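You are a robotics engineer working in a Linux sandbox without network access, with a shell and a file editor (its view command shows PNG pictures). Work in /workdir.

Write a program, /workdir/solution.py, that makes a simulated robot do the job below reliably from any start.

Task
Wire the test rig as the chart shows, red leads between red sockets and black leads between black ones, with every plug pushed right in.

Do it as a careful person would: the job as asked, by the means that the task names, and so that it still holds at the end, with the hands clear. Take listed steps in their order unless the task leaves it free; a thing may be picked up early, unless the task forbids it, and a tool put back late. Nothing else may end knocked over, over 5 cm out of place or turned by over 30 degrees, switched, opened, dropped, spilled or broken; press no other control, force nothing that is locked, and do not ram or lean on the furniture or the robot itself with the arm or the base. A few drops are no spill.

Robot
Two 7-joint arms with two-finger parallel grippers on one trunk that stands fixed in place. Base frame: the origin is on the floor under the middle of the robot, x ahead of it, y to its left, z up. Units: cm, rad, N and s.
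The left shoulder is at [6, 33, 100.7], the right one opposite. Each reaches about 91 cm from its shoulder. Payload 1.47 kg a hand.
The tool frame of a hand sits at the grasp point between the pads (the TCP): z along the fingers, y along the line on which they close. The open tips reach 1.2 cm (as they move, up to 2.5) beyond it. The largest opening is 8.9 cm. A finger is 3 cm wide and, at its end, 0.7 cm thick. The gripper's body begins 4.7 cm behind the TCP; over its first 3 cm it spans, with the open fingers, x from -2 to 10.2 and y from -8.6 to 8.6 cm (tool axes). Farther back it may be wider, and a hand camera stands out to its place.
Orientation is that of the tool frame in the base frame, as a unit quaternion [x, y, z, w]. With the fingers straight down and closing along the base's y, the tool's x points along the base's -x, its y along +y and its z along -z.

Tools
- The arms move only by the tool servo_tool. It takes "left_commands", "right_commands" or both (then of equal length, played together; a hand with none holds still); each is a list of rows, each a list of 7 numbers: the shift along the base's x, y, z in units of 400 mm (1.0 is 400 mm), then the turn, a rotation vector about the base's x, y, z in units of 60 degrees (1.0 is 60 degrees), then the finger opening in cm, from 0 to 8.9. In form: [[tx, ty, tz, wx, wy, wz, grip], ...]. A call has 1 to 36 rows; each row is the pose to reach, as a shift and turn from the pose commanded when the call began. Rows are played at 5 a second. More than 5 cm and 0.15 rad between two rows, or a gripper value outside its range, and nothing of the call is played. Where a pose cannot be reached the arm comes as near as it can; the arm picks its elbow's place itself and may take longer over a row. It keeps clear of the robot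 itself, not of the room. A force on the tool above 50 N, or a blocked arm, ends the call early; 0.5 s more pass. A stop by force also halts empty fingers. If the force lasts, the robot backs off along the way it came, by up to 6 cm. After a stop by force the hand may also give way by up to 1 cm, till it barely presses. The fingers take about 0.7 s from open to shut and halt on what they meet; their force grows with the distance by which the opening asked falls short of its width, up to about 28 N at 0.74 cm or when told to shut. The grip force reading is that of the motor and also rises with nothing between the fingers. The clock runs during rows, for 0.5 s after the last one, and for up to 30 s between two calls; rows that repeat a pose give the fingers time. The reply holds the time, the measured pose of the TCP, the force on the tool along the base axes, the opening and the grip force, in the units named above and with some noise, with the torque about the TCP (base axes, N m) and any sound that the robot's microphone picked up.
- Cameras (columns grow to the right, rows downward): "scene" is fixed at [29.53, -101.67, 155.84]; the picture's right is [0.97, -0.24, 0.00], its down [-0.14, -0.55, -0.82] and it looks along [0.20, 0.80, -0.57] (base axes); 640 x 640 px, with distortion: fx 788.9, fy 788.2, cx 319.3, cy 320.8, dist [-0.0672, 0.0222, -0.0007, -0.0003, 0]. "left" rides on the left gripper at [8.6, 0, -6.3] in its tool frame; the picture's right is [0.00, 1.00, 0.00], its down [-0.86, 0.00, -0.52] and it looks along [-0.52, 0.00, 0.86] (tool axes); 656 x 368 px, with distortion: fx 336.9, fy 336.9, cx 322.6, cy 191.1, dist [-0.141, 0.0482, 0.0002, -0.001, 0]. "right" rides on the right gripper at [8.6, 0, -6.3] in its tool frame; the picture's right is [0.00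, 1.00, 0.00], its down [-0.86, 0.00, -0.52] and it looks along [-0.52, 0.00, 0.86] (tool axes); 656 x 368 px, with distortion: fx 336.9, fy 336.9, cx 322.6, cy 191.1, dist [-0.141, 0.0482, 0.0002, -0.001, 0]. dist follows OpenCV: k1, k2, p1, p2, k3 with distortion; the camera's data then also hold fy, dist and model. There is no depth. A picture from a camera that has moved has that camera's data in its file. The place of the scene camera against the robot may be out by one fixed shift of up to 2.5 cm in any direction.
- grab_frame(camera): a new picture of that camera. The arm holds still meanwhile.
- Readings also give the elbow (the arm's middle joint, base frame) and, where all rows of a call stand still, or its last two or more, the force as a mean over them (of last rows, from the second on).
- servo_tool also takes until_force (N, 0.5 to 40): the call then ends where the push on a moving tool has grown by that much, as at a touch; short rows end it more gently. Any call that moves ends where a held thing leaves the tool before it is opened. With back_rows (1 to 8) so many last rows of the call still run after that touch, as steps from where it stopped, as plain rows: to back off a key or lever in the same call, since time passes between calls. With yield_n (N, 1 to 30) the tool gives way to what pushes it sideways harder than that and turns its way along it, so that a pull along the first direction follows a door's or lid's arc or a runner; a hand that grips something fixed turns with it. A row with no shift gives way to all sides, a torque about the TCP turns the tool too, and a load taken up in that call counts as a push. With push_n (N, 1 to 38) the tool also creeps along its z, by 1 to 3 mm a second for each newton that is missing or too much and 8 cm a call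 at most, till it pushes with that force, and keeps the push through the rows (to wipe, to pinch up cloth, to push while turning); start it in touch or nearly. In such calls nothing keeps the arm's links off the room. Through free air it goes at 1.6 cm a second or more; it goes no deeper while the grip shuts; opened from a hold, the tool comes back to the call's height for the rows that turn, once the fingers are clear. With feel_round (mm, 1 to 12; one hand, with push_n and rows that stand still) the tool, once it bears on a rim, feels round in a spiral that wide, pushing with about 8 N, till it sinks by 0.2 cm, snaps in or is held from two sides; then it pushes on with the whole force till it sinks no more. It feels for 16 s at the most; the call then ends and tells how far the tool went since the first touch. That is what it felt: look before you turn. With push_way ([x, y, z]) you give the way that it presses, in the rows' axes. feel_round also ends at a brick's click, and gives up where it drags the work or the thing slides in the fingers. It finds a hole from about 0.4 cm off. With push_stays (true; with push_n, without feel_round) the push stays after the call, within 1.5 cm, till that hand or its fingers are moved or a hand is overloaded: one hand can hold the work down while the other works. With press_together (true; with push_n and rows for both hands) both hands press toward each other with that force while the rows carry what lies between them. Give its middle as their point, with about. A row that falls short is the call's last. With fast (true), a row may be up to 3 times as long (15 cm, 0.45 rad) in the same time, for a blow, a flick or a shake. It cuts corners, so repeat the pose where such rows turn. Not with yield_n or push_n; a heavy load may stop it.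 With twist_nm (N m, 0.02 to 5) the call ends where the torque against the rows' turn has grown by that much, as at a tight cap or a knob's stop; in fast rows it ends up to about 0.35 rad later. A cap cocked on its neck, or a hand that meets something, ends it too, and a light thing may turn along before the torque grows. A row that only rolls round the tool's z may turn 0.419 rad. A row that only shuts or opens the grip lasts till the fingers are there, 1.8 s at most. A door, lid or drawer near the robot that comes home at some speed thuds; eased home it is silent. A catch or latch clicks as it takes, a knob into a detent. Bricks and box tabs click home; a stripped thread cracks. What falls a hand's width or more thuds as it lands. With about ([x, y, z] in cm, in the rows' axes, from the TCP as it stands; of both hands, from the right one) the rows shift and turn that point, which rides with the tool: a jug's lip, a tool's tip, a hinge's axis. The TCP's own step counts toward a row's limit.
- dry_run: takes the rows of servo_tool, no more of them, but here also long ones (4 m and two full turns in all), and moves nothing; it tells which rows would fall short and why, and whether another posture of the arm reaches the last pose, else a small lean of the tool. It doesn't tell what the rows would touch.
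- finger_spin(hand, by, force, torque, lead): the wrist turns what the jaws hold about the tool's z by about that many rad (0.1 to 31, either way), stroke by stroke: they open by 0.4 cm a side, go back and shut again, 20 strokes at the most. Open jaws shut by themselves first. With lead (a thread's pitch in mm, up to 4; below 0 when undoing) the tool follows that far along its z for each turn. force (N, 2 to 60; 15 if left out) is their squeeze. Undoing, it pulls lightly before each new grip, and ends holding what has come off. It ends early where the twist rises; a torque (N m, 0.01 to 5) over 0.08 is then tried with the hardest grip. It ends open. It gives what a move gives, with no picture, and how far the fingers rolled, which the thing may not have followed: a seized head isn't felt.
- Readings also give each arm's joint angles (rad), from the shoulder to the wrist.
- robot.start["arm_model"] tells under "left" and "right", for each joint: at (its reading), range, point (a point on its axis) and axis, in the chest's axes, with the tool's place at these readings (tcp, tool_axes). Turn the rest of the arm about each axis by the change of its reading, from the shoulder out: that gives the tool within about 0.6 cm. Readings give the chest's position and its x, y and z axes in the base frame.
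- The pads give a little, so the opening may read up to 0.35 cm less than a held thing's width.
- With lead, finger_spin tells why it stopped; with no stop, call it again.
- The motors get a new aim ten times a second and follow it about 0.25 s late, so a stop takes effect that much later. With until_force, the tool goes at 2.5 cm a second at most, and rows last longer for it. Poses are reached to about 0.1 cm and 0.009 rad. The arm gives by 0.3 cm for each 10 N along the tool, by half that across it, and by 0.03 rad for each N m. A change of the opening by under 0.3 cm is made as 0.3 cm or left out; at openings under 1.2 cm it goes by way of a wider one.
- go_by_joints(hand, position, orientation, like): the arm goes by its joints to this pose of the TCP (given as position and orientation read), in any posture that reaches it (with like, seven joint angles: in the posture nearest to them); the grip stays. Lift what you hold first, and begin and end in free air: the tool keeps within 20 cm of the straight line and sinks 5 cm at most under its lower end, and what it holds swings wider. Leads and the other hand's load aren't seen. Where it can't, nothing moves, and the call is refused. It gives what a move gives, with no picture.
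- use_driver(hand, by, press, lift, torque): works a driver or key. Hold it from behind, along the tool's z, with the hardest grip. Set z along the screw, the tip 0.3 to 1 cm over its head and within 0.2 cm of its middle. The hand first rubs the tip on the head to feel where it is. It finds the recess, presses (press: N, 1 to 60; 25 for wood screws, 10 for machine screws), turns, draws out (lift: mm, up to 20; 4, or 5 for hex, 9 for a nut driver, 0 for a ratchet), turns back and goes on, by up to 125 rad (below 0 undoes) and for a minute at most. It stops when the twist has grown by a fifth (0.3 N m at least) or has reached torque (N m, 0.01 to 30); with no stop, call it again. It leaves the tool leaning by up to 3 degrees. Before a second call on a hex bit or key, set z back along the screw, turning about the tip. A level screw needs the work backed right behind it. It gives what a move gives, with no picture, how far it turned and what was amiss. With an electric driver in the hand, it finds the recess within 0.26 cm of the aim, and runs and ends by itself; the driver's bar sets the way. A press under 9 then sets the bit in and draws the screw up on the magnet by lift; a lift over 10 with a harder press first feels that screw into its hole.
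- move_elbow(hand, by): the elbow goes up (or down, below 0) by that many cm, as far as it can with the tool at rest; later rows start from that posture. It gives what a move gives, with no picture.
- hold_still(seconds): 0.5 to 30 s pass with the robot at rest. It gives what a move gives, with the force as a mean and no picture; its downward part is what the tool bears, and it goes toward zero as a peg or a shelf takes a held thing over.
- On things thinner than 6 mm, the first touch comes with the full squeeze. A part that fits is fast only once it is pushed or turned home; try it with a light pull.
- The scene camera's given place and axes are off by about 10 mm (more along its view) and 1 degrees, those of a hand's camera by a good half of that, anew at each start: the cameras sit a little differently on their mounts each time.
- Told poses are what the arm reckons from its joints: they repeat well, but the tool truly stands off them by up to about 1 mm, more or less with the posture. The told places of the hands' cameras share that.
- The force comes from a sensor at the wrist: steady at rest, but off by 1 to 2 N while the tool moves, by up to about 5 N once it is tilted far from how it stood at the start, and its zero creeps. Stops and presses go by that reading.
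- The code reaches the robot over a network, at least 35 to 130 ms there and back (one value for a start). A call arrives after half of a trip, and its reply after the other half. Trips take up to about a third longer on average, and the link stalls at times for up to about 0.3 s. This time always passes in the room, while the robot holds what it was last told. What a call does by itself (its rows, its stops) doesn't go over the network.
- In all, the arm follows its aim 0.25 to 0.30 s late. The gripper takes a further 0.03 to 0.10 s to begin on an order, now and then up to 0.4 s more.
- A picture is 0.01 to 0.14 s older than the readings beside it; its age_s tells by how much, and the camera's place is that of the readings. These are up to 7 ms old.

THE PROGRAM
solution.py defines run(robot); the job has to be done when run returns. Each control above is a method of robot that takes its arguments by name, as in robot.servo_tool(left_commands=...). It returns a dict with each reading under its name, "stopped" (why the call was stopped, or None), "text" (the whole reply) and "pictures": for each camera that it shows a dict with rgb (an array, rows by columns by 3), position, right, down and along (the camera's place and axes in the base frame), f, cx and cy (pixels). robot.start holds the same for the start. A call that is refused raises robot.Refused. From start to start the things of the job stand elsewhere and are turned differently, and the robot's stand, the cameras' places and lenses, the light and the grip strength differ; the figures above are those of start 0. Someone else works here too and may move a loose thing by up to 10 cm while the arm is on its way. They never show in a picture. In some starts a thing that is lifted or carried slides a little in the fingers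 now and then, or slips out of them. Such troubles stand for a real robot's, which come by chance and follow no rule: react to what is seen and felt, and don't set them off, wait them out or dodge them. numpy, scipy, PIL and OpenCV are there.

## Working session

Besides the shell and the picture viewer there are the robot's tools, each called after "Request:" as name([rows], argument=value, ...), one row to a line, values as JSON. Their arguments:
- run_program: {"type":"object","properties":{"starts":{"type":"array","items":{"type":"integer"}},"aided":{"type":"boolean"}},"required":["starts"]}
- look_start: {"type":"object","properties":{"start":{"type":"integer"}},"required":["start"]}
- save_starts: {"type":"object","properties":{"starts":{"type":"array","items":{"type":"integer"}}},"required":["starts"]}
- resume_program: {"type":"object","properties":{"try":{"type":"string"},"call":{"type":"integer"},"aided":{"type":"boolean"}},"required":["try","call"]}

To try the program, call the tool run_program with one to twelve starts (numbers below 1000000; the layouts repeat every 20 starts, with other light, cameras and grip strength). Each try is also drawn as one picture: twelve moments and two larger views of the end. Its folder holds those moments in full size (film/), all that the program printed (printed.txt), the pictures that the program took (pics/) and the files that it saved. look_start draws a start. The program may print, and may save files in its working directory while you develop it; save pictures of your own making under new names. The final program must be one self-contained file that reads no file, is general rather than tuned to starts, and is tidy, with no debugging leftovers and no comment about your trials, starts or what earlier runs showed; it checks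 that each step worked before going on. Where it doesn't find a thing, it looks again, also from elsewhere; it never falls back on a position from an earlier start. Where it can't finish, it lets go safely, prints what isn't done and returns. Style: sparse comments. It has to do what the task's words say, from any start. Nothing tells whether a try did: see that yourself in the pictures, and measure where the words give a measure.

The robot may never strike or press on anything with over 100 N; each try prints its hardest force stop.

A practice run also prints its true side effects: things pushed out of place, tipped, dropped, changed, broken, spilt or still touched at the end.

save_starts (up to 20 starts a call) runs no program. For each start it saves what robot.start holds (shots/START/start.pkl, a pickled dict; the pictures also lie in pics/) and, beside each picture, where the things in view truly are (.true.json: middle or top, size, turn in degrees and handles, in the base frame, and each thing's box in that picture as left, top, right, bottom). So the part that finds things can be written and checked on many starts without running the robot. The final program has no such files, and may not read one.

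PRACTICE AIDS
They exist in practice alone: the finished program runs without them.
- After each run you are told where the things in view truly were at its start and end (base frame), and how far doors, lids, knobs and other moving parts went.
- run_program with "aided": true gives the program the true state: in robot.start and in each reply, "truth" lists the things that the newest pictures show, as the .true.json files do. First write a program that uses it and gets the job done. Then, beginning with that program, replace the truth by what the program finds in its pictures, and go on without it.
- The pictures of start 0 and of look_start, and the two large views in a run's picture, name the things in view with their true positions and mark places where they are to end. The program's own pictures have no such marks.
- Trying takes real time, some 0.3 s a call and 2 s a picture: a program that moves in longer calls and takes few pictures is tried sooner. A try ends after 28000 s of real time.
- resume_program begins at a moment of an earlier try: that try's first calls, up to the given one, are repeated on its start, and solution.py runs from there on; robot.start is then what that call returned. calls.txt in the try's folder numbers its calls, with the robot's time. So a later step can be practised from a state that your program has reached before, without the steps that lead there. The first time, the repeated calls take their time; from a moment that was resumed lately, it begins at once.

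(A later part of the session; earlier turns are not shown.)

View /workdir/v/scene0.png

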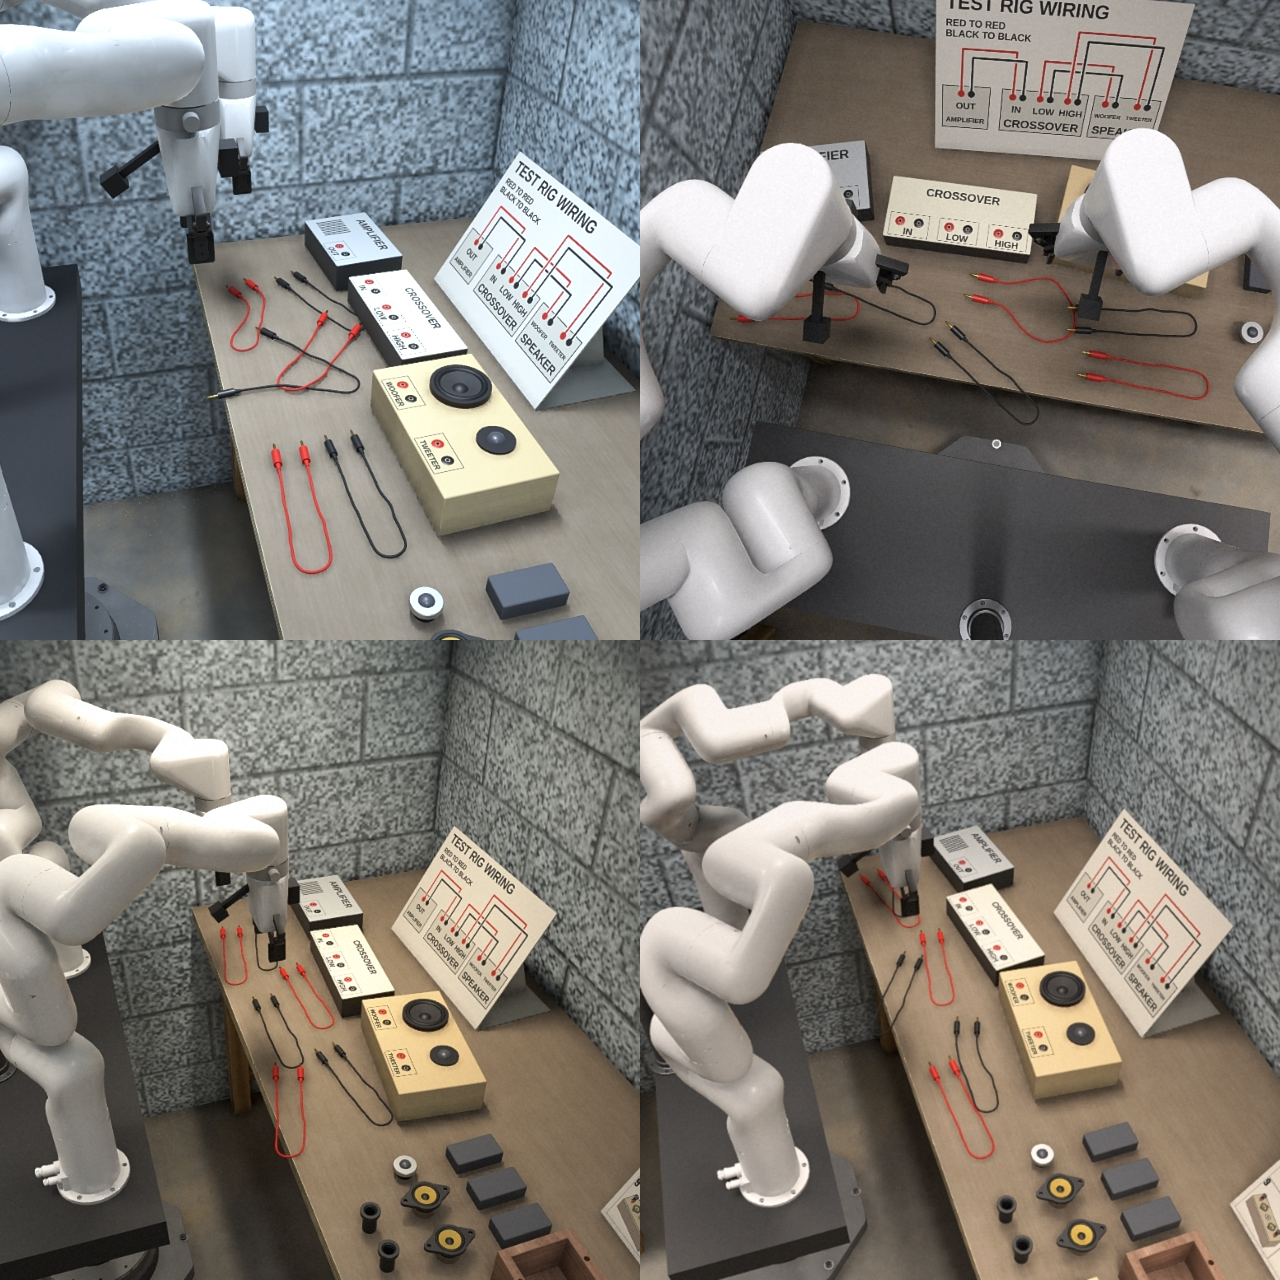

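View /workdir/v/scene1.png

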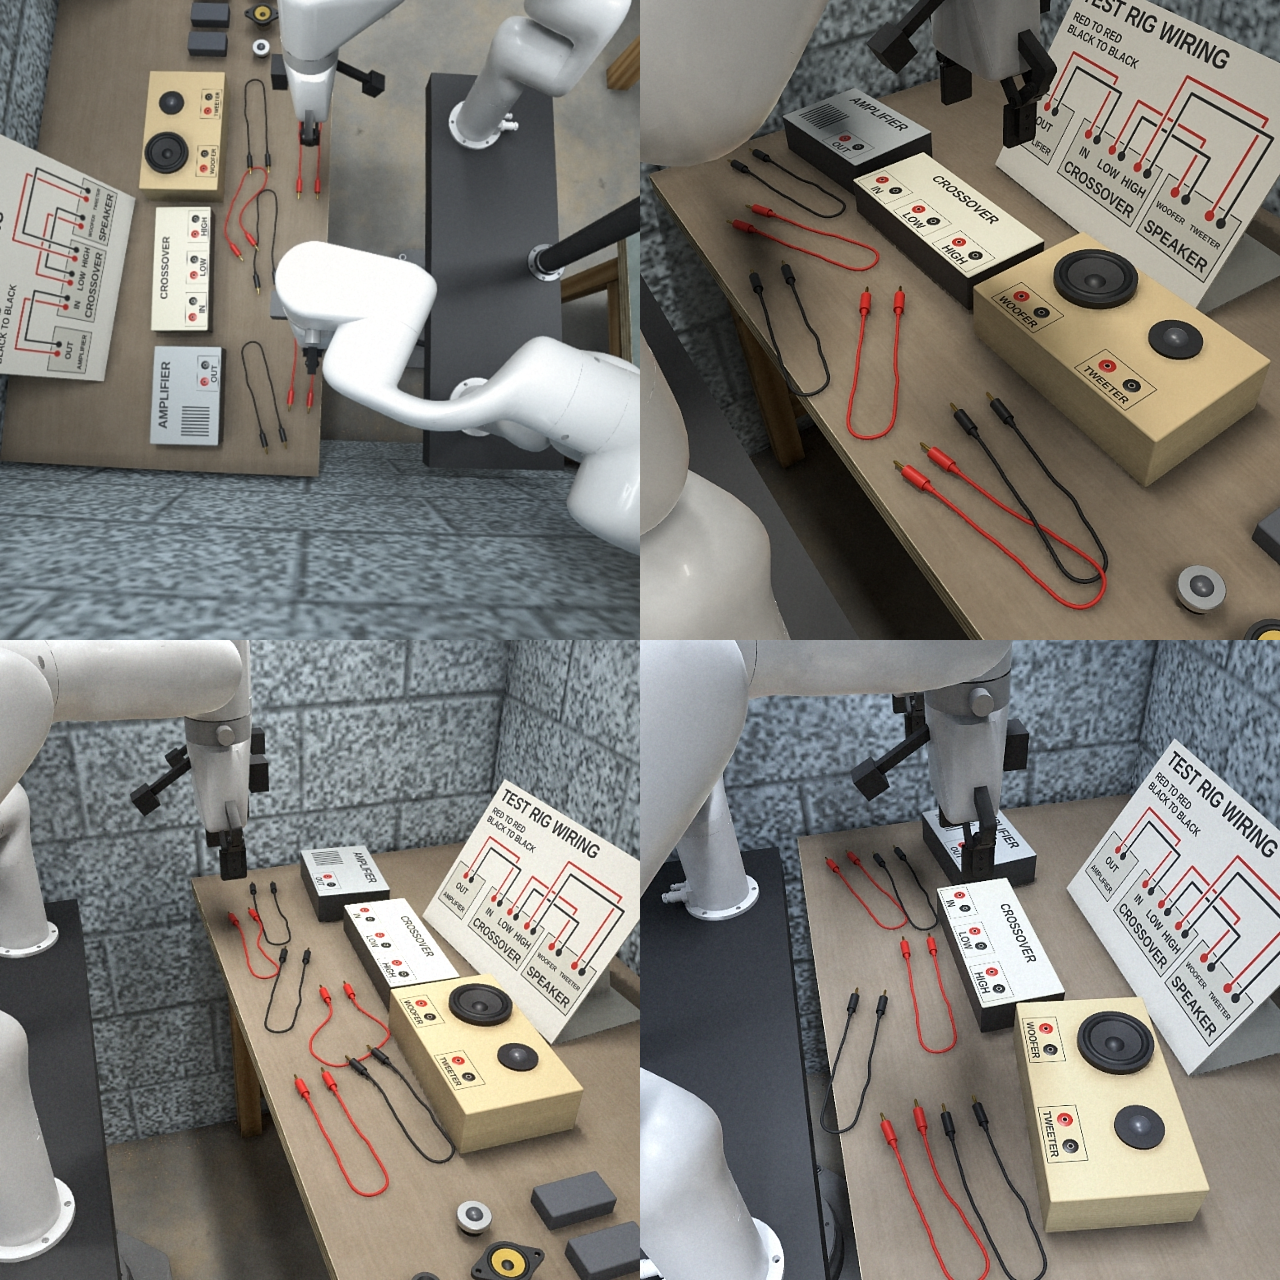

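View /workdir/v/scene2.png

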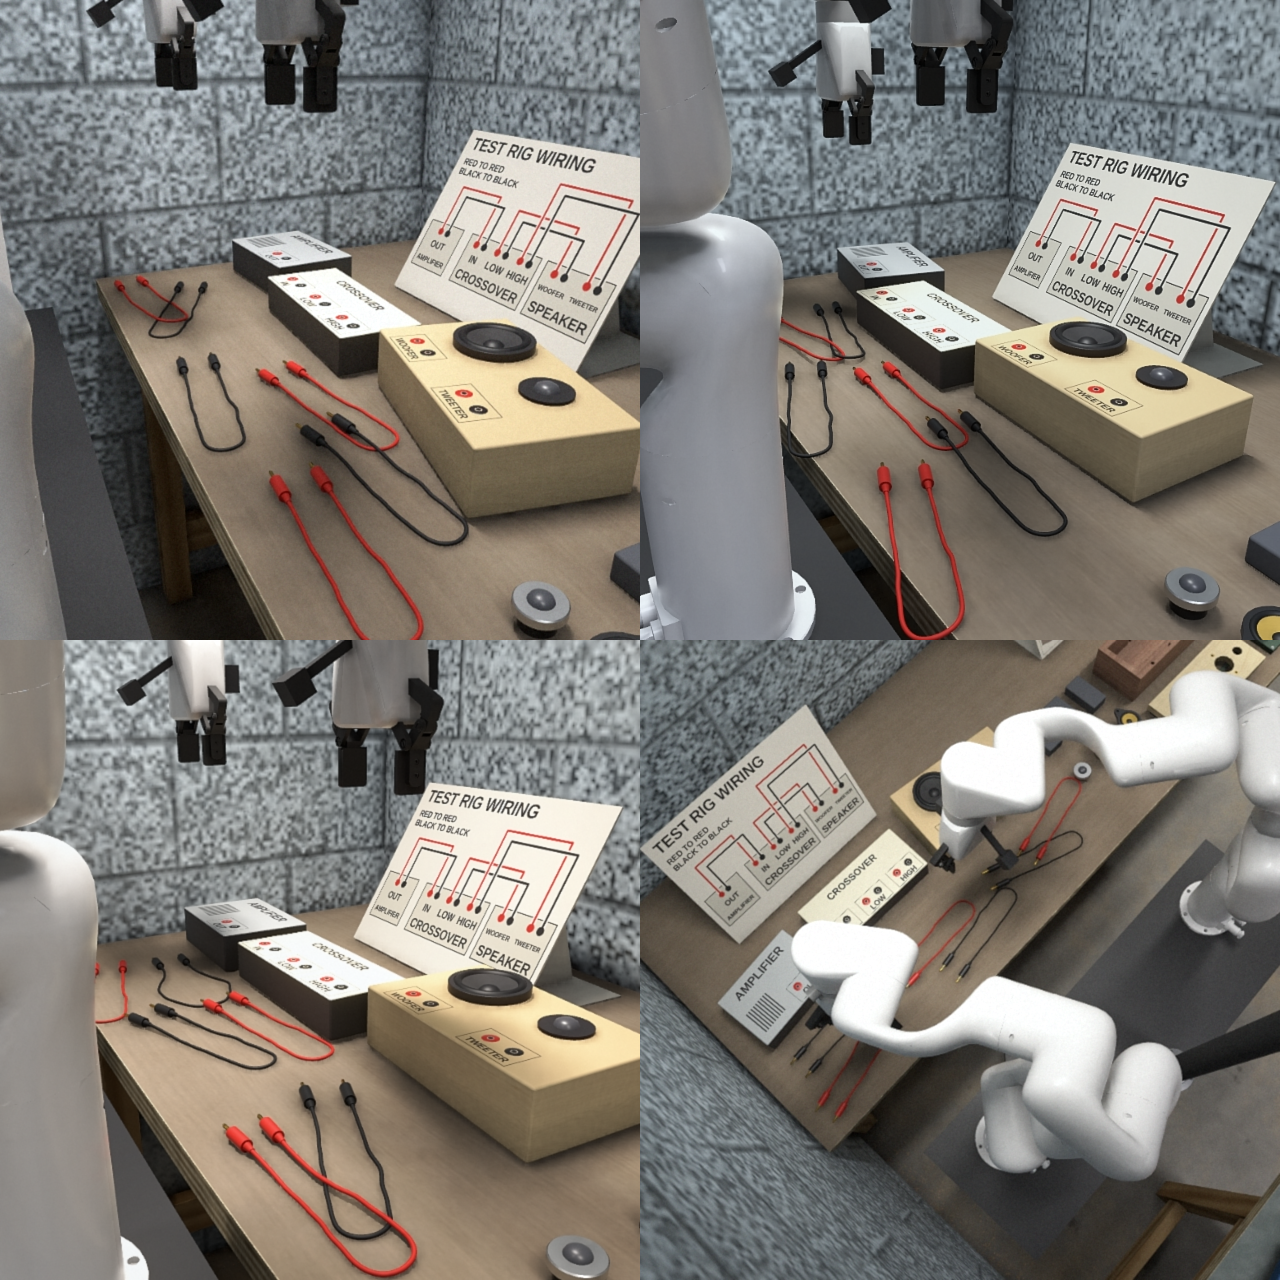

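View /workdir/v/scene3.png

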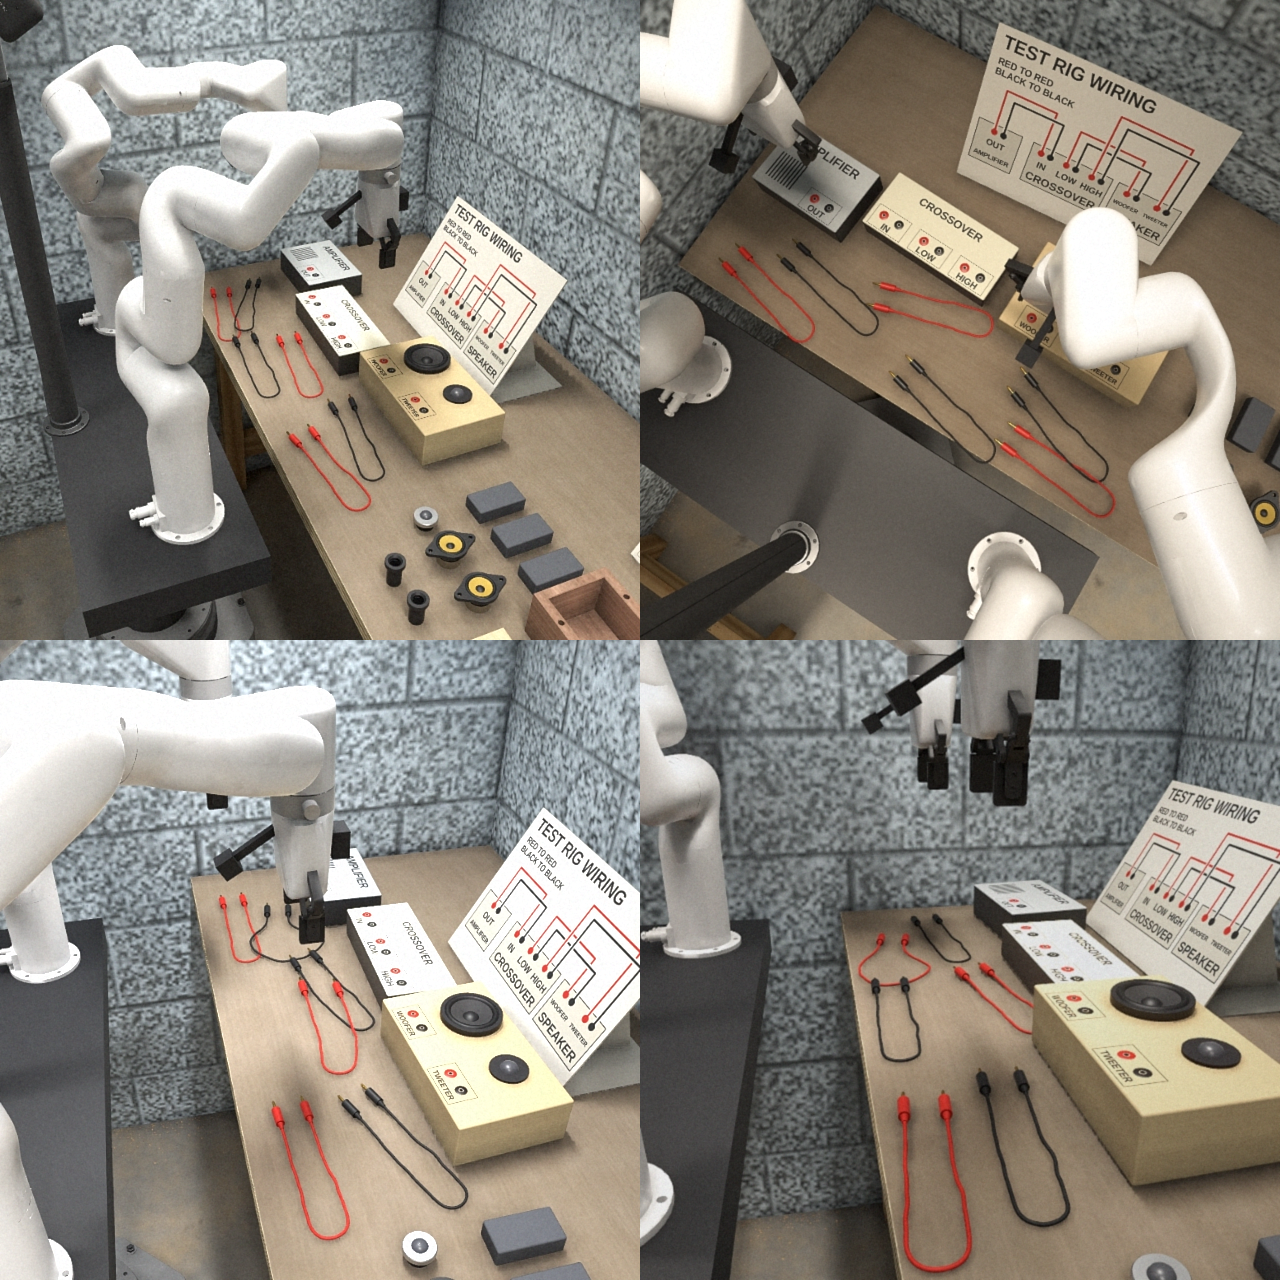

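View /workdir/v/scene4.png

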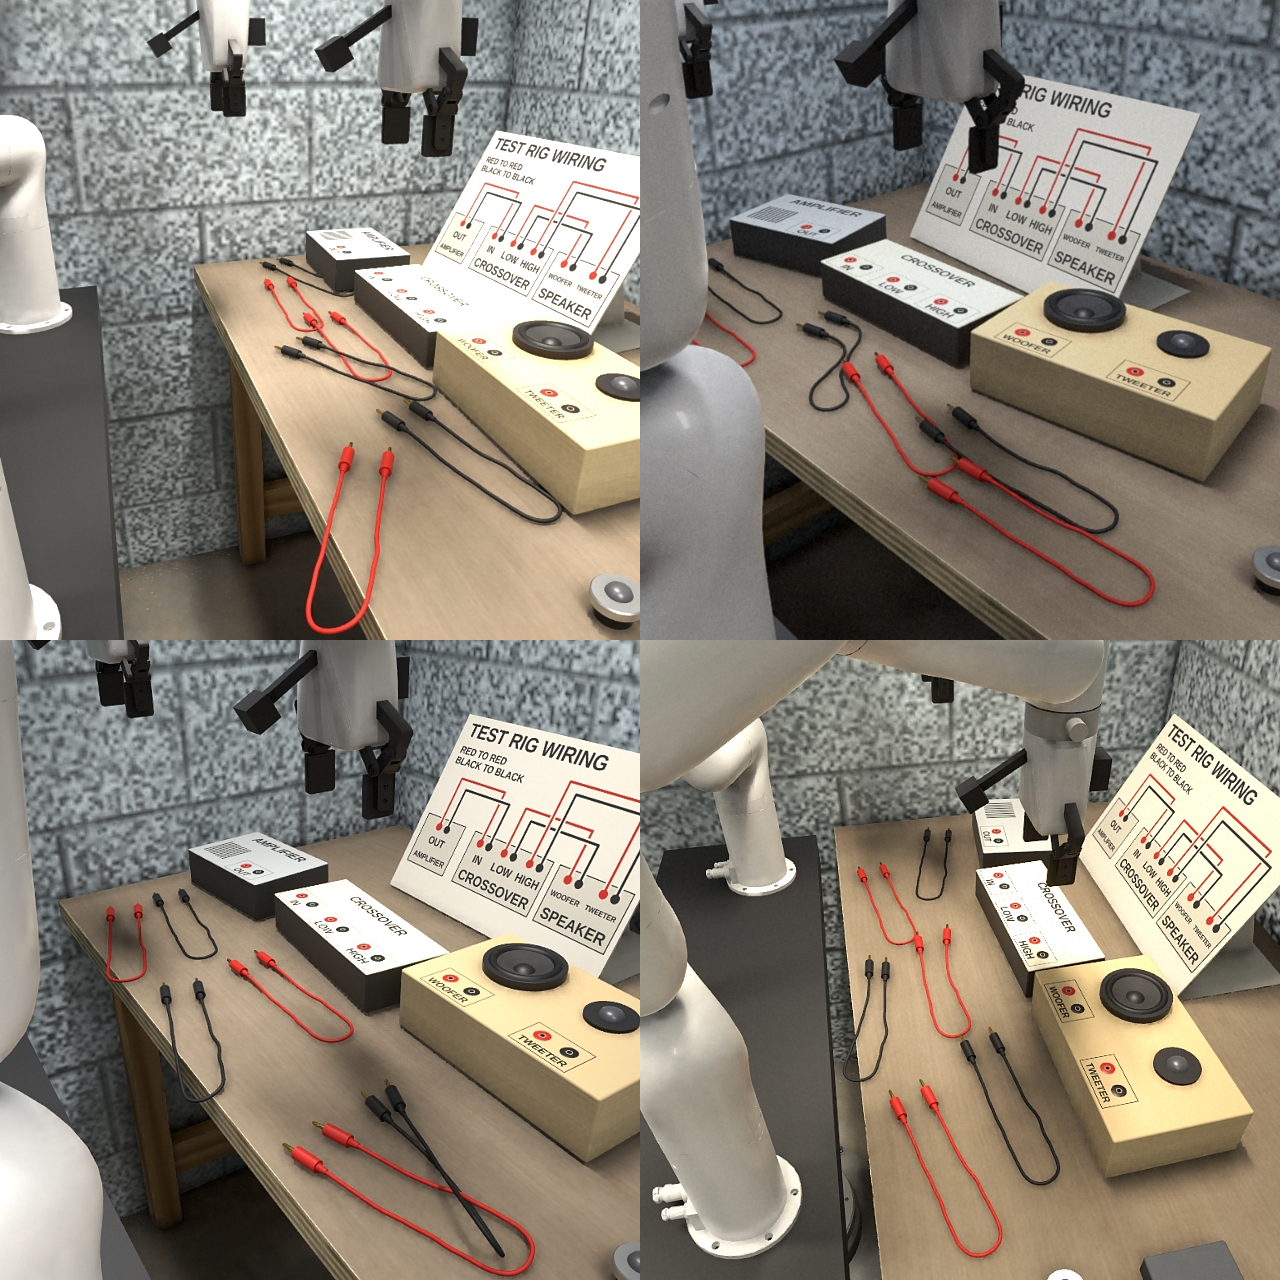

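```bash
cd /workdir; python3 -c "
import pickle,json,numpy as np
for s in range(20):
    d=pickle.load(open(f'shots/{s}/start.pkl','rb'))
    print(s,d['left_position'],d['right_position'],d['left_orientation'],d['right_orientation'],d['chest position'],[ (c,p['rgb'].shape[:2],p['f']) for c,p in d['pictures'].items()])
    th={}
    for c in ['scene','left','right']:
        for t in json.load(open(f'shots/{s}/pics/000_{c}.true.json'))['things']:
            th[(t['name'],tuple(t['centre']))]=t
    print('   ',sorted(set(k[0] for k in th)) if s<2 else '', [ (k[0][0],)+k[1] for k in th if 'plug' in k[0]])
"
```

```text
0 [47.65, 25.01, 100.09] [36.54, -13.94, 109.87] [0.0, 1.0, 0.0, 0.0] [0.0, 1.0, 0.001, 0.0] [0.0, -0.01, 100.72] [('scene', (640, 640), 788.9), ('right', (368, 656), 336.9), ('left', (368, 656), 336.9)]
    ['black banana plug', 'black test lead', 'red banana plug', 'red test lead'] [('r', 46.3, 27.7, 74.6), ('r', 50.0, 29.6, 74.6), ('b', 56.2, 28.8, 74.6), ('b', 60.0, 30.4, 74.6), ('r', 61.0, 14.7, 74.6), ('r', 65.8, 9.2, 74.9), ('b', 39.8, -3.1, 74.6), ('b', 49.9, 12.4, 74.6), ('r', 45.2, -19.3, 74.6), ('r', 49.4, -19.6, 74.6)]
1 [37.31, 27.49, 107.06] [46.15, -3.23, 103.65] [0.0, 1.0, 0.001, 0.002] [0.0, 1.0, 0.0, 0.0] [-0.0, 0.01, 100.69] [('scene', (640, 640), 590.5), ('right', (368, 656), 336.9), ('left', (368, 656), 336.9)]
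    ['black banana plug', 'black test lead', 'red banana plug', 'red test lead'] [('r', 34.1, 52.9, 74.6), ('r', 38.3, 53.7, 74.6), ('b', 43.0, 39.8, 74.7), ('b', 47.4, 38.8, 74.6), ('r', 45.4, 10.9, 74.6), ('r', 49.6, 10.5, 74.6), ('b', 35.2, 16.1, 74.6), ('b', 38.6, 13.7, 74.6), ('r', 34.6, -11.9, 74.6), ('r', 38.8, -12.0, 74.6)]
2 [42.01, 19.35, 100.75] [44.94, -11.19, 101.1] [0.0, 1.0, 0.0, 0.0] [0.001, 1.0, 0.0, 0.0] [-0.0, 0.01, 100.71] [('scene', (640, 640), 788.9), ('right', (368, 656), 336.9), ('left', (368, 656), 336.9)]
     [('r', 44.9, 33.7, 74.6), ('r', 49.0, 32.9, 74.6), ('b', 54.0, 37.0, 74.6), ('b', 58.1, 36.1, 74.6), ('r', 54.4, 12.6, 74.6), ('r', 58.6, 12.9, 74.6), ('b', 45.3, 3.6, 74.6), ('b', 49.5, 3.5, 74.6), ('r', 43.3, -18.4, 74.6), ('r', 47.9, -20.3, 74.6)]
3 [43.51, 30.9, 104.32] [38.6, -6.36, 110.0] [0.0, 1.0, -0.001, -0.001] [0.002, 1.0, -0.001, -0.001] [-0.01, -0.02, 100.7] [('scene', (640, 640), 788.9), ('right', (368, 656), 336.9), ('left', (368, 656), 336.9)]
     [('r', 40.1, 43.7, 74.6), ('r', 44.6, 44.4, 74.7), ('b', 49.0, 48.7, 74.6), ('b', 53.0, 47.6, 74.6), ('r', 48.1, 18.4, 74.6), ('r', 52.2, 17.8, 74.6), ('b', 41.6, 13.1, 74.6), ('b', 45.1, 10.8, 74.6), ('r', 39.6, -19.8, 74.6), ('r', 43.7, -19.5, 74.6)]
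4 [42.08, 19.24, 107.45] [43.91, -14.54, 106.53] [0.001, 1.0, -0.001, 0.001] [-0.001, 1.0, 0.001, 0.0] [-0.01, 0.0, 100.7] [('scene', (640, 640), 474.1), ('right', (368, 656), 336.9), ('left', (368, 656), 336.9)]
     [('r', 42.5, 33.1, 74.6), ('r', 46.7, 32.8, 74.6), ('b', 47.8, 40.8, 74.6), ('b', 51.9, 42.1, 74.6), ('r', 56.9, -1.9, 74.6), ('r', 60.2, 0.7, 74.6), ('b', 51.1, 6.7, 74.6), ('b', 55.2, 7.6, 74.6), ('r', 42.7, -15.0, 74.6), ('r', 46.9, -15.0, 74.6)]
5 [49.16, 34.65, 104.25] [45.53, -8.42, 104.94] [0.0, 1.0, 0.0, 0.0] [0.0, 1.0, 0.001, 0.001] [-0.01, 0.01, 100.7] [('scene', (640, 640), 787.8), ('right', (368, 656), 336.9), ('left', (368, 656), 336.9)]
     [('r', 31.4, 31.2, 74.6), ('r', 35.1, 33.1, 74.6), ('b', 37.2, 46.6, 74.6), ('b', 41.3, 47.6, 74.6), ('r', 37.9, 6.8, 74.6), ('r', 41.4, 4.4, 74.6), ('b', 28.2, 18.5, 74.6), ('b', 32.3, 17.7, 74.6), ('r', 28.9, -19.1, 74.6), ('r', 32.3, -18.7, 74.6)]
6 [45.51, 24.54, 100.37] [37.35, -11.78, 108.44] [-0.001, 1.0, 0.0, 0.0] [-0.001, 1.0, 0.0, 0.0] [0.0, 0.0, 100.7] [('scene', (640, 640), 788.9), ('right', (368, 656), 336.9), ('left', (368, 656), 336.9)]
     [('r', 44.9, 28.7, 74.6), ('r', 49.1, 29.3, 74.6), ('b', 51.4, 39.6, 74.6), ('b', 55.5, 38.9, 74.6), ('r', 54.5, 0.1, 74.6), ('r', 58.7, 0.0, 74.6), ('b', 51.0, 13.7, 74.6), ('b', 54.9, 12.0, 74.6), ('r', 44.6, -20.5, 74.6), ('r', 48.7, -20.2, 74.6)]
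7 [38.95, 25.05, 106.12] [38.06, -9.29, 108.03] [-0.003, 1.0, -0.001, -0.001] [0.0, 1.0, 0.0, 0.0] [-0.01, 0.0, 100.71] [('scene', (640, 640), 682.9), ('right', (368, 656), 336.9), ('left', (368, 656), 336.9)]
     [('r', 25.5, 37.3, 74.6), ('r', 29.4, 38.7, 74.6), ('b', 34.0, 37.0, 74.6), ('b', 38.0, 38.0, 74.6), ('r', 34.2, 12.2, 74.6), ('r', 38.4, 12.0, 74.6), ('b', 24.8, 2.7, 74.6), ('b', 28.7, 1.3, 74.6), ('r', 25.9, -19.9, 74.6), ('r', 30.0, -18.9, 74.6)]
8 [35.2, 30.04, 109.65] [38.99, -3.51, 109.31] [-0.001, 1.0, -0.001, 0.0] [-0.001, 1.0, -0.001, -0.001] [-0.0, -0.01, 100.67] [('scene', (640, 640), 700.6), ('right', (368, 656), 336.9), ('left', (368, 656), 336.9)]
     [('r', 28.0, 51.6, 74.6), ('r', 32.1, 52.5, 74.6), ('b', 37.5, 46.4, 74.7), ('b', 41.2, 44.6, 74.6), ('r', 38.8, 7.0, 74.6), ('r', 42.9, 7.8, 74.6), ('b', 29.8, 14.8, 74.6), ('b', 34.0, 14.3, 74.6), ('r', 31.4, -15.8, 74.6), ('r', 35.6, -16.1, 74.6)]
9 [40.43, 22.55, 103.57] [36.59, -13.91, 110.74] [-0.001, 1.0, 0.0, 0.0] [0.0, 1.0, 0.0, -0.001] [0.01, 0.0, 100.7] [('scene', (640, 640), 719.9), ('right', (368, 656), 336.9), ('left', (368, 656), 336.9)]
     [('r', 29.5, 29.1, 74.6), ('b', 37.1, 28.9, 74.6), ('b', 40.2, 28.5, 74.6), ('r', 32.7, 2.0, 74.6), ('r', 36.9, 1.9, 74.6), ('b', 25.0, 8.0, 74.6), ('b', 29.0, 6.6, 74.6), ('r', 24.6, -21.2, 74.6), ('r', 28.5, -22.8, 74.6), ('b', 34.3, -14.9, 74.7)]
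10 [40.05, 23.1, 106.55] [43.51, -15.6, 105.55] [-0.001, 1.0, 0.0, -0.001] [-0.001, 1.0, -0.001, 0.0] [0.0, 0.0, 100.69] [('scene', (640, 640), 727.0), ('right', (368, 656), 336.9), ('left', (368, 656), 336.9)]
     [('r', 24.9, 34.1, 74.6), ('r', 28.9, 32.9, 74.6), ('b', 34.1, 31.6, 74.6), ('b', 38.3, 31.4, 74.6), ('r', 34.7, 10.4, 74.6), ('r', 38.9, 11.1, 74.6), ('b', 24.7, 10.8, 74.6), ('b', 28.6, 12.2, 74.6), ('r', 24.6, -21.3, 74.6), ('r', 27.9, -21.4, 74.6)]
11 [40.09, 34.55, 104.97] [46.31, 1.17, 100.21] [0.001, 1.0, -0.002, 0.0] [0.001, 1.0, -0.001, 0.0] [0.02, 0.01, 100.71] [('scene', (640, 640), 660.4), ('right', (368, 656), 336.9), ('left', (368, 656), 336.9)]
     [('r', 34.0, 51.9, 74.6), ('r', 38.1, 52.7, 74.6), ('b', 44.1, 49.3, 74.6), ('b', 48.3, 49.6, 74.6), ('r', 42.1, 22.5, 74.6), ('r', 46.3, 22.7, 74.6), ('b', 35.4, 13.9, 74.6), ('b', 39.5, 14.5, 74.6), ('r', 41.1, -17.5, 74.7), ('r', 45.2, -16.6, 74.7)]
12 [44.06, 30.98, 102.77] [51.28, -8.59, 104.35] [0.0, 1.0, 0.0, 0.0] [0.0, 1.0, 0.0, 0.0] [-0.02, 0.0, 100.69] [('scene', (640, 640), 788.9), ('right', (368, 656), 336.9), ('left', (368, 656), 336.9)]
     [('r', 29.7, 37.1, 74.6), ('r', 33.5, 36.0, 74.6), ('b', 39.2, 38.0, 74.6), ('b', 41.6, 37.6, 74.6), ('r', 38.0, 11.0, 74.6), ('r', 42.2, 10.6, 74.6), ('b', 28.8, 14.4, 74.6), ('b', 33.1, 14.2, 74.6), ('r', 29.4, -21.7, 74.6), ('r', 33.6, -21.1, 74.6)]
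13 [43.81, 30.57, 102.33] [43.21, -16.59, 100.49] [0.0, 1.0, 0.001, 0.0] [-0.001, 1.0, 0.001, 0.001] [-0.0, 0.0, 100.69] [('scene', (640, 640), 577.6), ('right', (368, 656), 336.9), ('left', (368, 656), 336.9)]
     [('r', 24.7, 39.9, 74.6), ('r', 28.8, 38.9, 74.6), ('b', 31.4, 30.7, 74.6), ('b', 35.5, 29.9, 74.6), ('r', 33.6, 10.7, 74.6), ('r', 37.6, 11.9, 74.6), ('b', 23.8, 0.0, 74.6), ('b', 27.9, -0.9, 74.6), ('r', 23.9, -22.8, 74.6), ('r', 27.9, -23.3, 74.6)]
14 [38.48, 25.78, 107.88] [45.77, -6.67, 103.51] [-0.001, 1.0, 0.0, 0.001] [0.0, 1.0, 0.001, 0.0] [0.0, 0.0, 100.7] [('scene', (640, 640), 771.7), ('right', (368, 656), 336.9), ('left', (368, 656), 336.9)]
     [('r', 40.3, 46.2, 74.6), ('r', 44.5, 46.2, 74.6), ('b', 48.6, 41.0, 74.6), ('b', 52.7, 40.3, 74.6), ('r', 50.2, 15.0, 74.6), ('r', 56.0, 13.2, 74.6), ('b', 50.3, 22.1, 74.6), ('b', 54.4, 23.6, 74.6), ('r', 40.3, -13.5, 74.6), ('r', 44.5, -13.3, 74.6)]
15 [44.54, 26.49, 101.98] [43.89, -14.67, 105.5] [0.0, 1.0, 0.0, 0.0] [0.0, 1.0, 0.0, 0.0] [-0.0, 0.01, 100.71] [('scene', (640, 640), 676.7), ('right', (368, 656), 336.9), ('left', (368, 656), 336.9)]
     [('r', 36.0, 29.5, 74.6), ('r', 40.1, 28.6, 74.6), ('b', 43.3, 38.8, 74.6), ('b', 47.5, 39.2, 74.6), ('r', 46.3, 11.8, 74.6), ('r', 50.4, 12.7, 74.6), ('b', 33.2, 9.4, 74.6), ('b', 37.4, 9.2, 74.6), ('r', 33.0, -22.5, 74.6), ('r', 37.2, -22.9, 74.6)]
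16 [38.0, 26.51, 106.52] [50.95, -8.5, 105.48] [-0.001, 1.0, -0.001, 0.001] [0.001, 1.0, -0.001, 0.0] [-0.01, -0.0, 100.7] [('scene', (640, 640), 653.5), ('right', (368, 656), 336.9), ('left', (368, 656), 336.9)]
     [('r', 46.0, 36.4, 74.6), ('r', 50.2, 36.2, 74.6), ('b', 48.6, 47.0, 74.6), ('b', 52.5, 48.6, 74.6), ('r', 48.0, 18.5, 74.6), ('r', 52.4, 17.7, 74.6), ('b', 41.7, 7.9, 74.6), ('b', 45.4, 10.0, 74.7), ('r', 40.3, -18.6, 74.6), ('r', 43.9, -20.8, 74.6)]
17 [38.71, 25.37, 105.23] [44.18, -13.65, 103.97] [0.0, 1.0, 0.0, 0.0] [0.001, 1.0, -0.001, -0.001] [0.01, -0.01, 100.69] [('scene', (640, 640), 788.9), ('right', (368, 656), 336.9), ('left', (368, 656), 336.9)]
     [('r', 34.6, 32.6, 74.6), ('r', 38.8, 32.3, 74.6), ('b', 43.3, 40.2, 74.6), ('b', 47.5, 39.9, 74.6), ('r', 42.9, 0.8, 74.6), ('r', 46.9, -0.6, 74.6), ('b', 45.7, 12.2, 74.6), ('b', 49.8, 13.1, 74.6), ('r', 35.8, -21.9, 74.6), ('r', 40.0, -21.6, 74.6)]
18 [37.02, 33.14, 108.12] [46.27, -1.27, 103.48] [0.001, 1.0, 0.001, 0.0] [0.0, 1.0, 0.0, 0.0] [0.0, -0.0, 100.7] [('scene', (640, 640), 757.9), ('right', (368, 656), 336.9), ('left', (368, 656), 336.9)]
     [('r', 35.3, 47.7, 74.6), ('r', 39.3, 46.4, 74.6), ('b', 43.4, 48.8, 74.6), ('b', 47.6, 48.1, 74.6), ('r', 44.1, 21.5, 74.6), ('r', 48.3, 21.7, 74.6), ('b', 33.4, 20.4, 74.6), ('b', 37.5, 19.2, 74.6), ('r', 33.0, -14.3, 74.6), ('r', 37.2, -13.0, 74.6)]
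19 [38.3, 25.97, 109.24] [45.03, -10.61, 101.15] [0.0, 1.0, 0.0, 0.0] [0.0, 1.0, 0.0, 0.0] [-0.01, 0.0, 100.69] [('scene', (640, 640), 656.1), ('right', (368, 656), 336.9), ('left', (368, 656), 336.9)]
     [('r', 24.2, 29.3, 74.6), ('r', 28.4, 29.9, 74.6), ('b', 38.2, 41.2, 74.6), ('b', 42.3, 40.2, 74.6), ('r', 31.6, 7.9, 74.6), ('r', 36.4, 9.0, 74.6), ('b', 23.2, 3.5, 74.6), ('b', 25.6, 2.5, 74.6), ('r', 24.2, -23.3, 74.6), ('r', 28.3, -22.3, 74.6)]
```

```bash
cd /workdir; python3 -c "
from PIL import Image
for g in range(2):
    im=Image.new('RGB',(1312,368*4))
    for k in range(4):
        s=g*4+k+1
        im.paste(Image.open(f'shots/{s}/pics/000_right.png'),(0,k*368))
        im.paste(Image.open(f'shots/{s}/pics/000_left.png'),(656,k*368))
    im.save(f'v/hand{g}.png')
"
```

```text
(no output)
```

View /workdir/v/hand0.png

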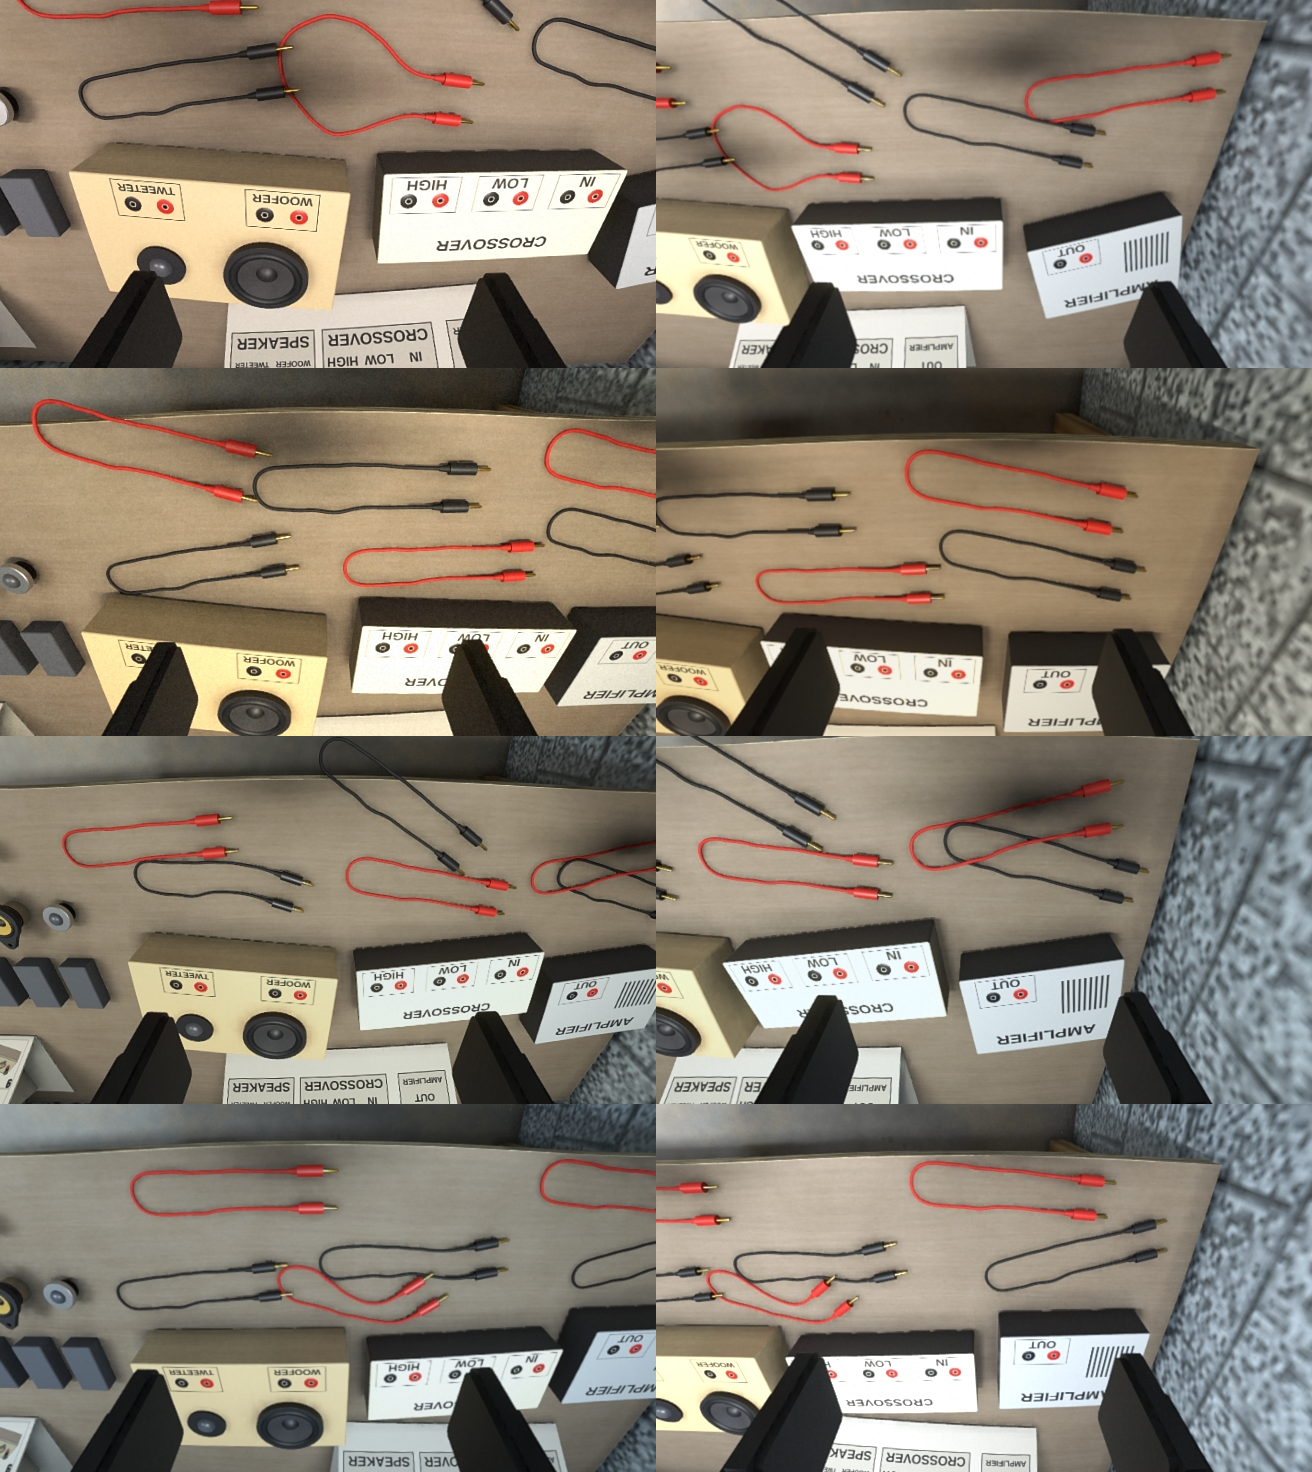

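```bash
cd /workdir; mkdir -p dev; cat > dev/base.py <<'EOF'
import time
import numpy as np
import cv2
from scipy.spatial.transform import Rotation as Rot

def unit(v):
    v = np.asarray(v, float)
    return v / np.linalg.norm(v)

def frame(z, x):
    z = unit(z); x = np.asarray(x, float)
    x = unit(x - z * (x @ z))
    return np.column_stack([x, np.cross(z, x), z])

class Bot:
    def __init__(s, robot):
        s.r = robot; s.last = robot.start; s.n = 0
        s.grip = {h: min(8.9, robot.start[h + '_gripper_width']) for h in ('left', 'right')}
    def pose(s, h):
        return np.array(s.last[h + '_position'], float), Rot.from_quat(s.last[h + '_orientation']).as_matrix()
    def call(s, name, **k):
        t = time.time()
        r = getattr(s.r, name)(**k)
        s.n += 1
        if 'left_position' in r: s.last = r
        print('#', s.n, name, 'real %.1f' % (time.time() - t), 't', r.get('time'), 'pics', list(r.get('pictures', {})), 'stopped', r.get('stopped'))
        return r
    def move(s, h, p, R=None, g=None, step=3.0, rstep=0.12, hold=0, **k):
        p0, R0 = s.pose(h)
        R = R0 if R is None else R
        if g is not None: s.grip[h] = g
        d = np.asarray(p, float) - p0; w = Rot.from_matrix(R @ R0.T).as_rotvec()
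        n = int(max(1, np.ceil(np.linalg.norm(d) / step), np.ceil(np.linalg.norm(w) / rstep)))
        n = min(n, 36 - hold)
        rows = [list(d * f / 40) + list(w * f / (np.pi / 3)) + [s.grip[h]] for f in list(np.arange(1, n + 1) / n) + [1] * hold]
        r = s.call('servo_tool', **{h + '_commands': [[float(x) for x in q] for q in rows]}, **k)
        print('   ', h, r[h + '_position'], r[h + '_contact_force'], r[h + '_gripper_width'], r[h + '_grip_force'], r[h + '_joint angles'])
        return r
    def look(s, c):
        return s.call('grab_frame', camera=c)
EOF
cat > dev/e1.py <<'EOF'
def run(robot):
    import os
    print(os.getcwd(), os.path.exists('/workdir/dev'), os.cpu_count())
    b = Bot(robot)
    print([t['name'] for t in robot.start.get('truth', [])])
    D = frame([0,0,-1],[-1,0,0])
    r = b.move('right', [62,-8,95], D)
    print(r['text'])
    r = b.look('right'); print(r['text']); print(r.keys()); print(r.get('truth'))
    b.move('right', [66,-20,88], D, g=3); r = b.look('right'); print(r.get('truth'))
    b.move('left', [64,32,88], D, g=1.3); r = b.look('left'); print(r.get('truth'))
    b.move('left', [42,32,100], D, g=0); r = b.look('left')
    b.move('right', [47,-19,86], D, g=3); b.look('right')
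    a = unit([-0.25,1,0])
    R = frame([0,0,-1], -a)
    b.move('right', [43.3,-18.4,82], R); b.look('right')
    b.move('right', [43.3,-18.4,76.6], R, until_force=4); b.look('right')
    b.move('right', b.pose('right')[0]+[0,0,0.1], R, g=0, hold=3); b.look('right')
    b.move('right', [43.3,-18.4,86], R); b.look('right'); b.look('scene')
    b.move('right', [43.3,-18.4,96], R); b.look('scene')
    R2 = frame([1,0,0],[0,0,1])
    b.move('right', [50,-15,96], R2); b.look('scene'); b.look('right')
    b.move('right', [62,-5,88], R2); b.look('scene'); b.look('right')
EOF
cat dev/base.py dev/e1.py > solution.py
```

```text
(no output)
```

Request:
run_program(starts=[2], aided=true)

```text
start 2: the program ran to its end; ended at 24 s after 27 calls; force stops 0; side effects: none; picture: runs/002_start2/film.png
truly, at the start (base frame, cm): red test lead middle [44.7, 21.1, 74.3]; red banana plug middle [44.9, 33.7, 74.6], turned 133.0 degrees; red banana plug middle [49.0, 32.9, 74.6], turned 168.0 degrees; black test lead middle [53.4, 24.3, 74.3]; black banana plug middle [54.0, 37.0, 74.6], turned 166.0 degrees; black banana plug middle [58.1, 36.1, 74.6], turned 167.0 degrees; red test lead middle [57.2, 0.3, 74.3]; red banana plug middle [54.4, 12.6, 74.6], turned 145.0 degrees; red banana plug middle [58.6, 12.9, 74.6], turned -178.0 degrees; black test lead middle [47.5, -8.9, 74.3]; black banana plug middle [45.3, 3.6, 74.6], turned 35.0 degrees; black banana plug middle [49.5, 3.5, 74.6], turned -179.0 degrees; red test lead middle [42.2, -31.3, 74.3]; red banana plug middle [43.3, -18.4, 74.6], turned -14.0 degrees; red banana plug middle [47.9, -20.3, 74.6], turned -16.0 degrees; black test lead middle [57.6, -29.0, 74.3]
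truly, at the end (base frame, cm): red test lead middle [44.7, 21.1, 74.3]; red banana plug middle [44.9, 33.7, 74.6], turned 133.0 degrees; red banana plug middle [49.0, 32.9, 74.6], turned 168.0 degrees; black test lead middle [53.4, 24.3, 74.3]; black banana plug middle [54.0, 37.0, 74.6], turned 166.0 degrees; black banana plug middle [58.1, 36.1, 74.6], turned 167.0 degrees; red test lead middle [57.2, 0.3, 74.3]; red banana plug middle [54.4, 12.6, 74.6], turned 145.0 degrees; red banana plug middle [58.6, 12.9, 74.6], turned -178.0 degrees; black test lead middle [47.5, -8.9, 74.3]; black banana plug middle [45.3, 3.6, 74.6], turned 35.0 degrees; black banana plug middle [49.5, 3.5, 74.6], turned -179.0 degrees; red test lead middle [42.2, -31.3, 74.3]; red banana plug middle [43.3, -18.4, 74.6], turned -14.0 degrees; red banana plug middle [47.9, -20.3, 74.6], turned -16.0 degrees; black test lead middle [57.6, -29.0, 74.3]
36.8, 74.2], [57.9, -18.9, 74.6]], 'top_z': 74.6}, {'name': 'black banana plug', 'centre': [53.3, -17.1, 74.6], 'size': [1.3, 1.3, 5.5], 'yaw': -171.0, 'tilt': 90, 'foot_top_z': [74.0, 75.3]}]
# 7 servo_tool real 1.5 t 10.3 pics [] stopped stopped in row 7 (left hand): the arm was blocked (forearm on something outside); the commanded pose is now the measured one
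    left [50.94, 31.81, 94.61] [0.0, -0.1, 0.0] 0.0 22.5 [-1.822, 0.12, 1.894, 2.142, -0.157, 1.054, -2.998]
# 8 grab_frame real 0.6 t None pics ['left'] stopped None
# 9 servo_tool real 1.3 t 13.1 pics [] stopped None
    right [46.96, -18.99, 85.94] [-0.1, 0.0, -0.2] 2.96 0.0 [0.415, 0.037, -0.086, 2.335, 0.002, 0.773, -2.812]
# 10 grab_frame real 0.9 t None pics ['right'] stopped None
# 11 servo_tool real 3.1 t 18.1 pics [] stopped None
    right [44.55, -18.57, 83.24] [-0.1, 0.0, -0.1] 2.96 0.1 [-0.97, 1.857, 1.885, 2.302, -1.576, 1.991, -3.065]
# 12 grab_frame real 1.0 t None pics ['right'] stopped None
# 13 servo_tool real 0.7 t 18.9 pics [] stopped None
    right [44.56, -18.57, 83.25] [0.0, 0.1, -0.1] 2.96 0.0 [-0.969, 1.854, 1.885, 2.3, -1.576, 1.993, -3.063]
# 14 grab_frame real 0.6 t None pics ['right'] stopped None
# 15 servo_tool real 0.8 t 20.3 pics [] stopped None
    right [44.56, -18.57, 83.25] [0.0, 0.0, -0.1] 0.0 22.7 [-0.969, 1.854, 1.885, 2.3, -1.576, 1.993, -3.063]
# 16 grab_frame real 0.6 t None pics ['right'] stopped None
# 17 servo_tool real 0.5 t 21.1 pics [] stopped None
    right [44.56, -18.57, 83.25] [-0.1, 0.1, -0.1] 0.0 22.8 [-0.969, 1.854, 1.885, 2.3, -1.576, 1.993, -3.063]
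# 18 grab_frame real 0.6 t None pics ['right'] stopped None
# 19 grab_frame real 1.0 t None pics ['scene'] stopped None
# 20 servo_tool real 0.4 t 22.0 pics [] stopped None
    right [44.56, -18.57, 83.25] [0.1, 0.2, 0.0] 0.0 22.8 [-0.969, 1.854, 1.885, 2.3, -1.576, 1.993, -3.063]
# 21 grab_frame real 0.9 t None pics ['scene'] stopped None
# 22 servo_tool real 0.5 t 22.8 pics [] stopped None
    right [44.49, -18.65, 83.26] [0.0, 0.1, -0.2] 0.0 22.8 [-0.953, 1.887, 1.901, 2.306, -1.6, 2.033, -3.06]
# 23 grab_frame real 1.0 t None pics ['scene'] stopped None
# 24 grab_frame real 0.6 t None pics ['right'] stopped None
# 25 servo_tool real 0.8 t 23.9 pics [] stopped None
    right [44.85, -18.22, 83.33] [0.0, -0.2, -0.1] 0.0 22.6 [-0.916, 1.873, 1.904, 2.297, -1.627, 2.056, -3.06]
# 26 grab_frame real 1.0 t None pics ['scene'] stopped None
# 27 grab_frame real 0.6 t None pics ['right'] stopped None
```

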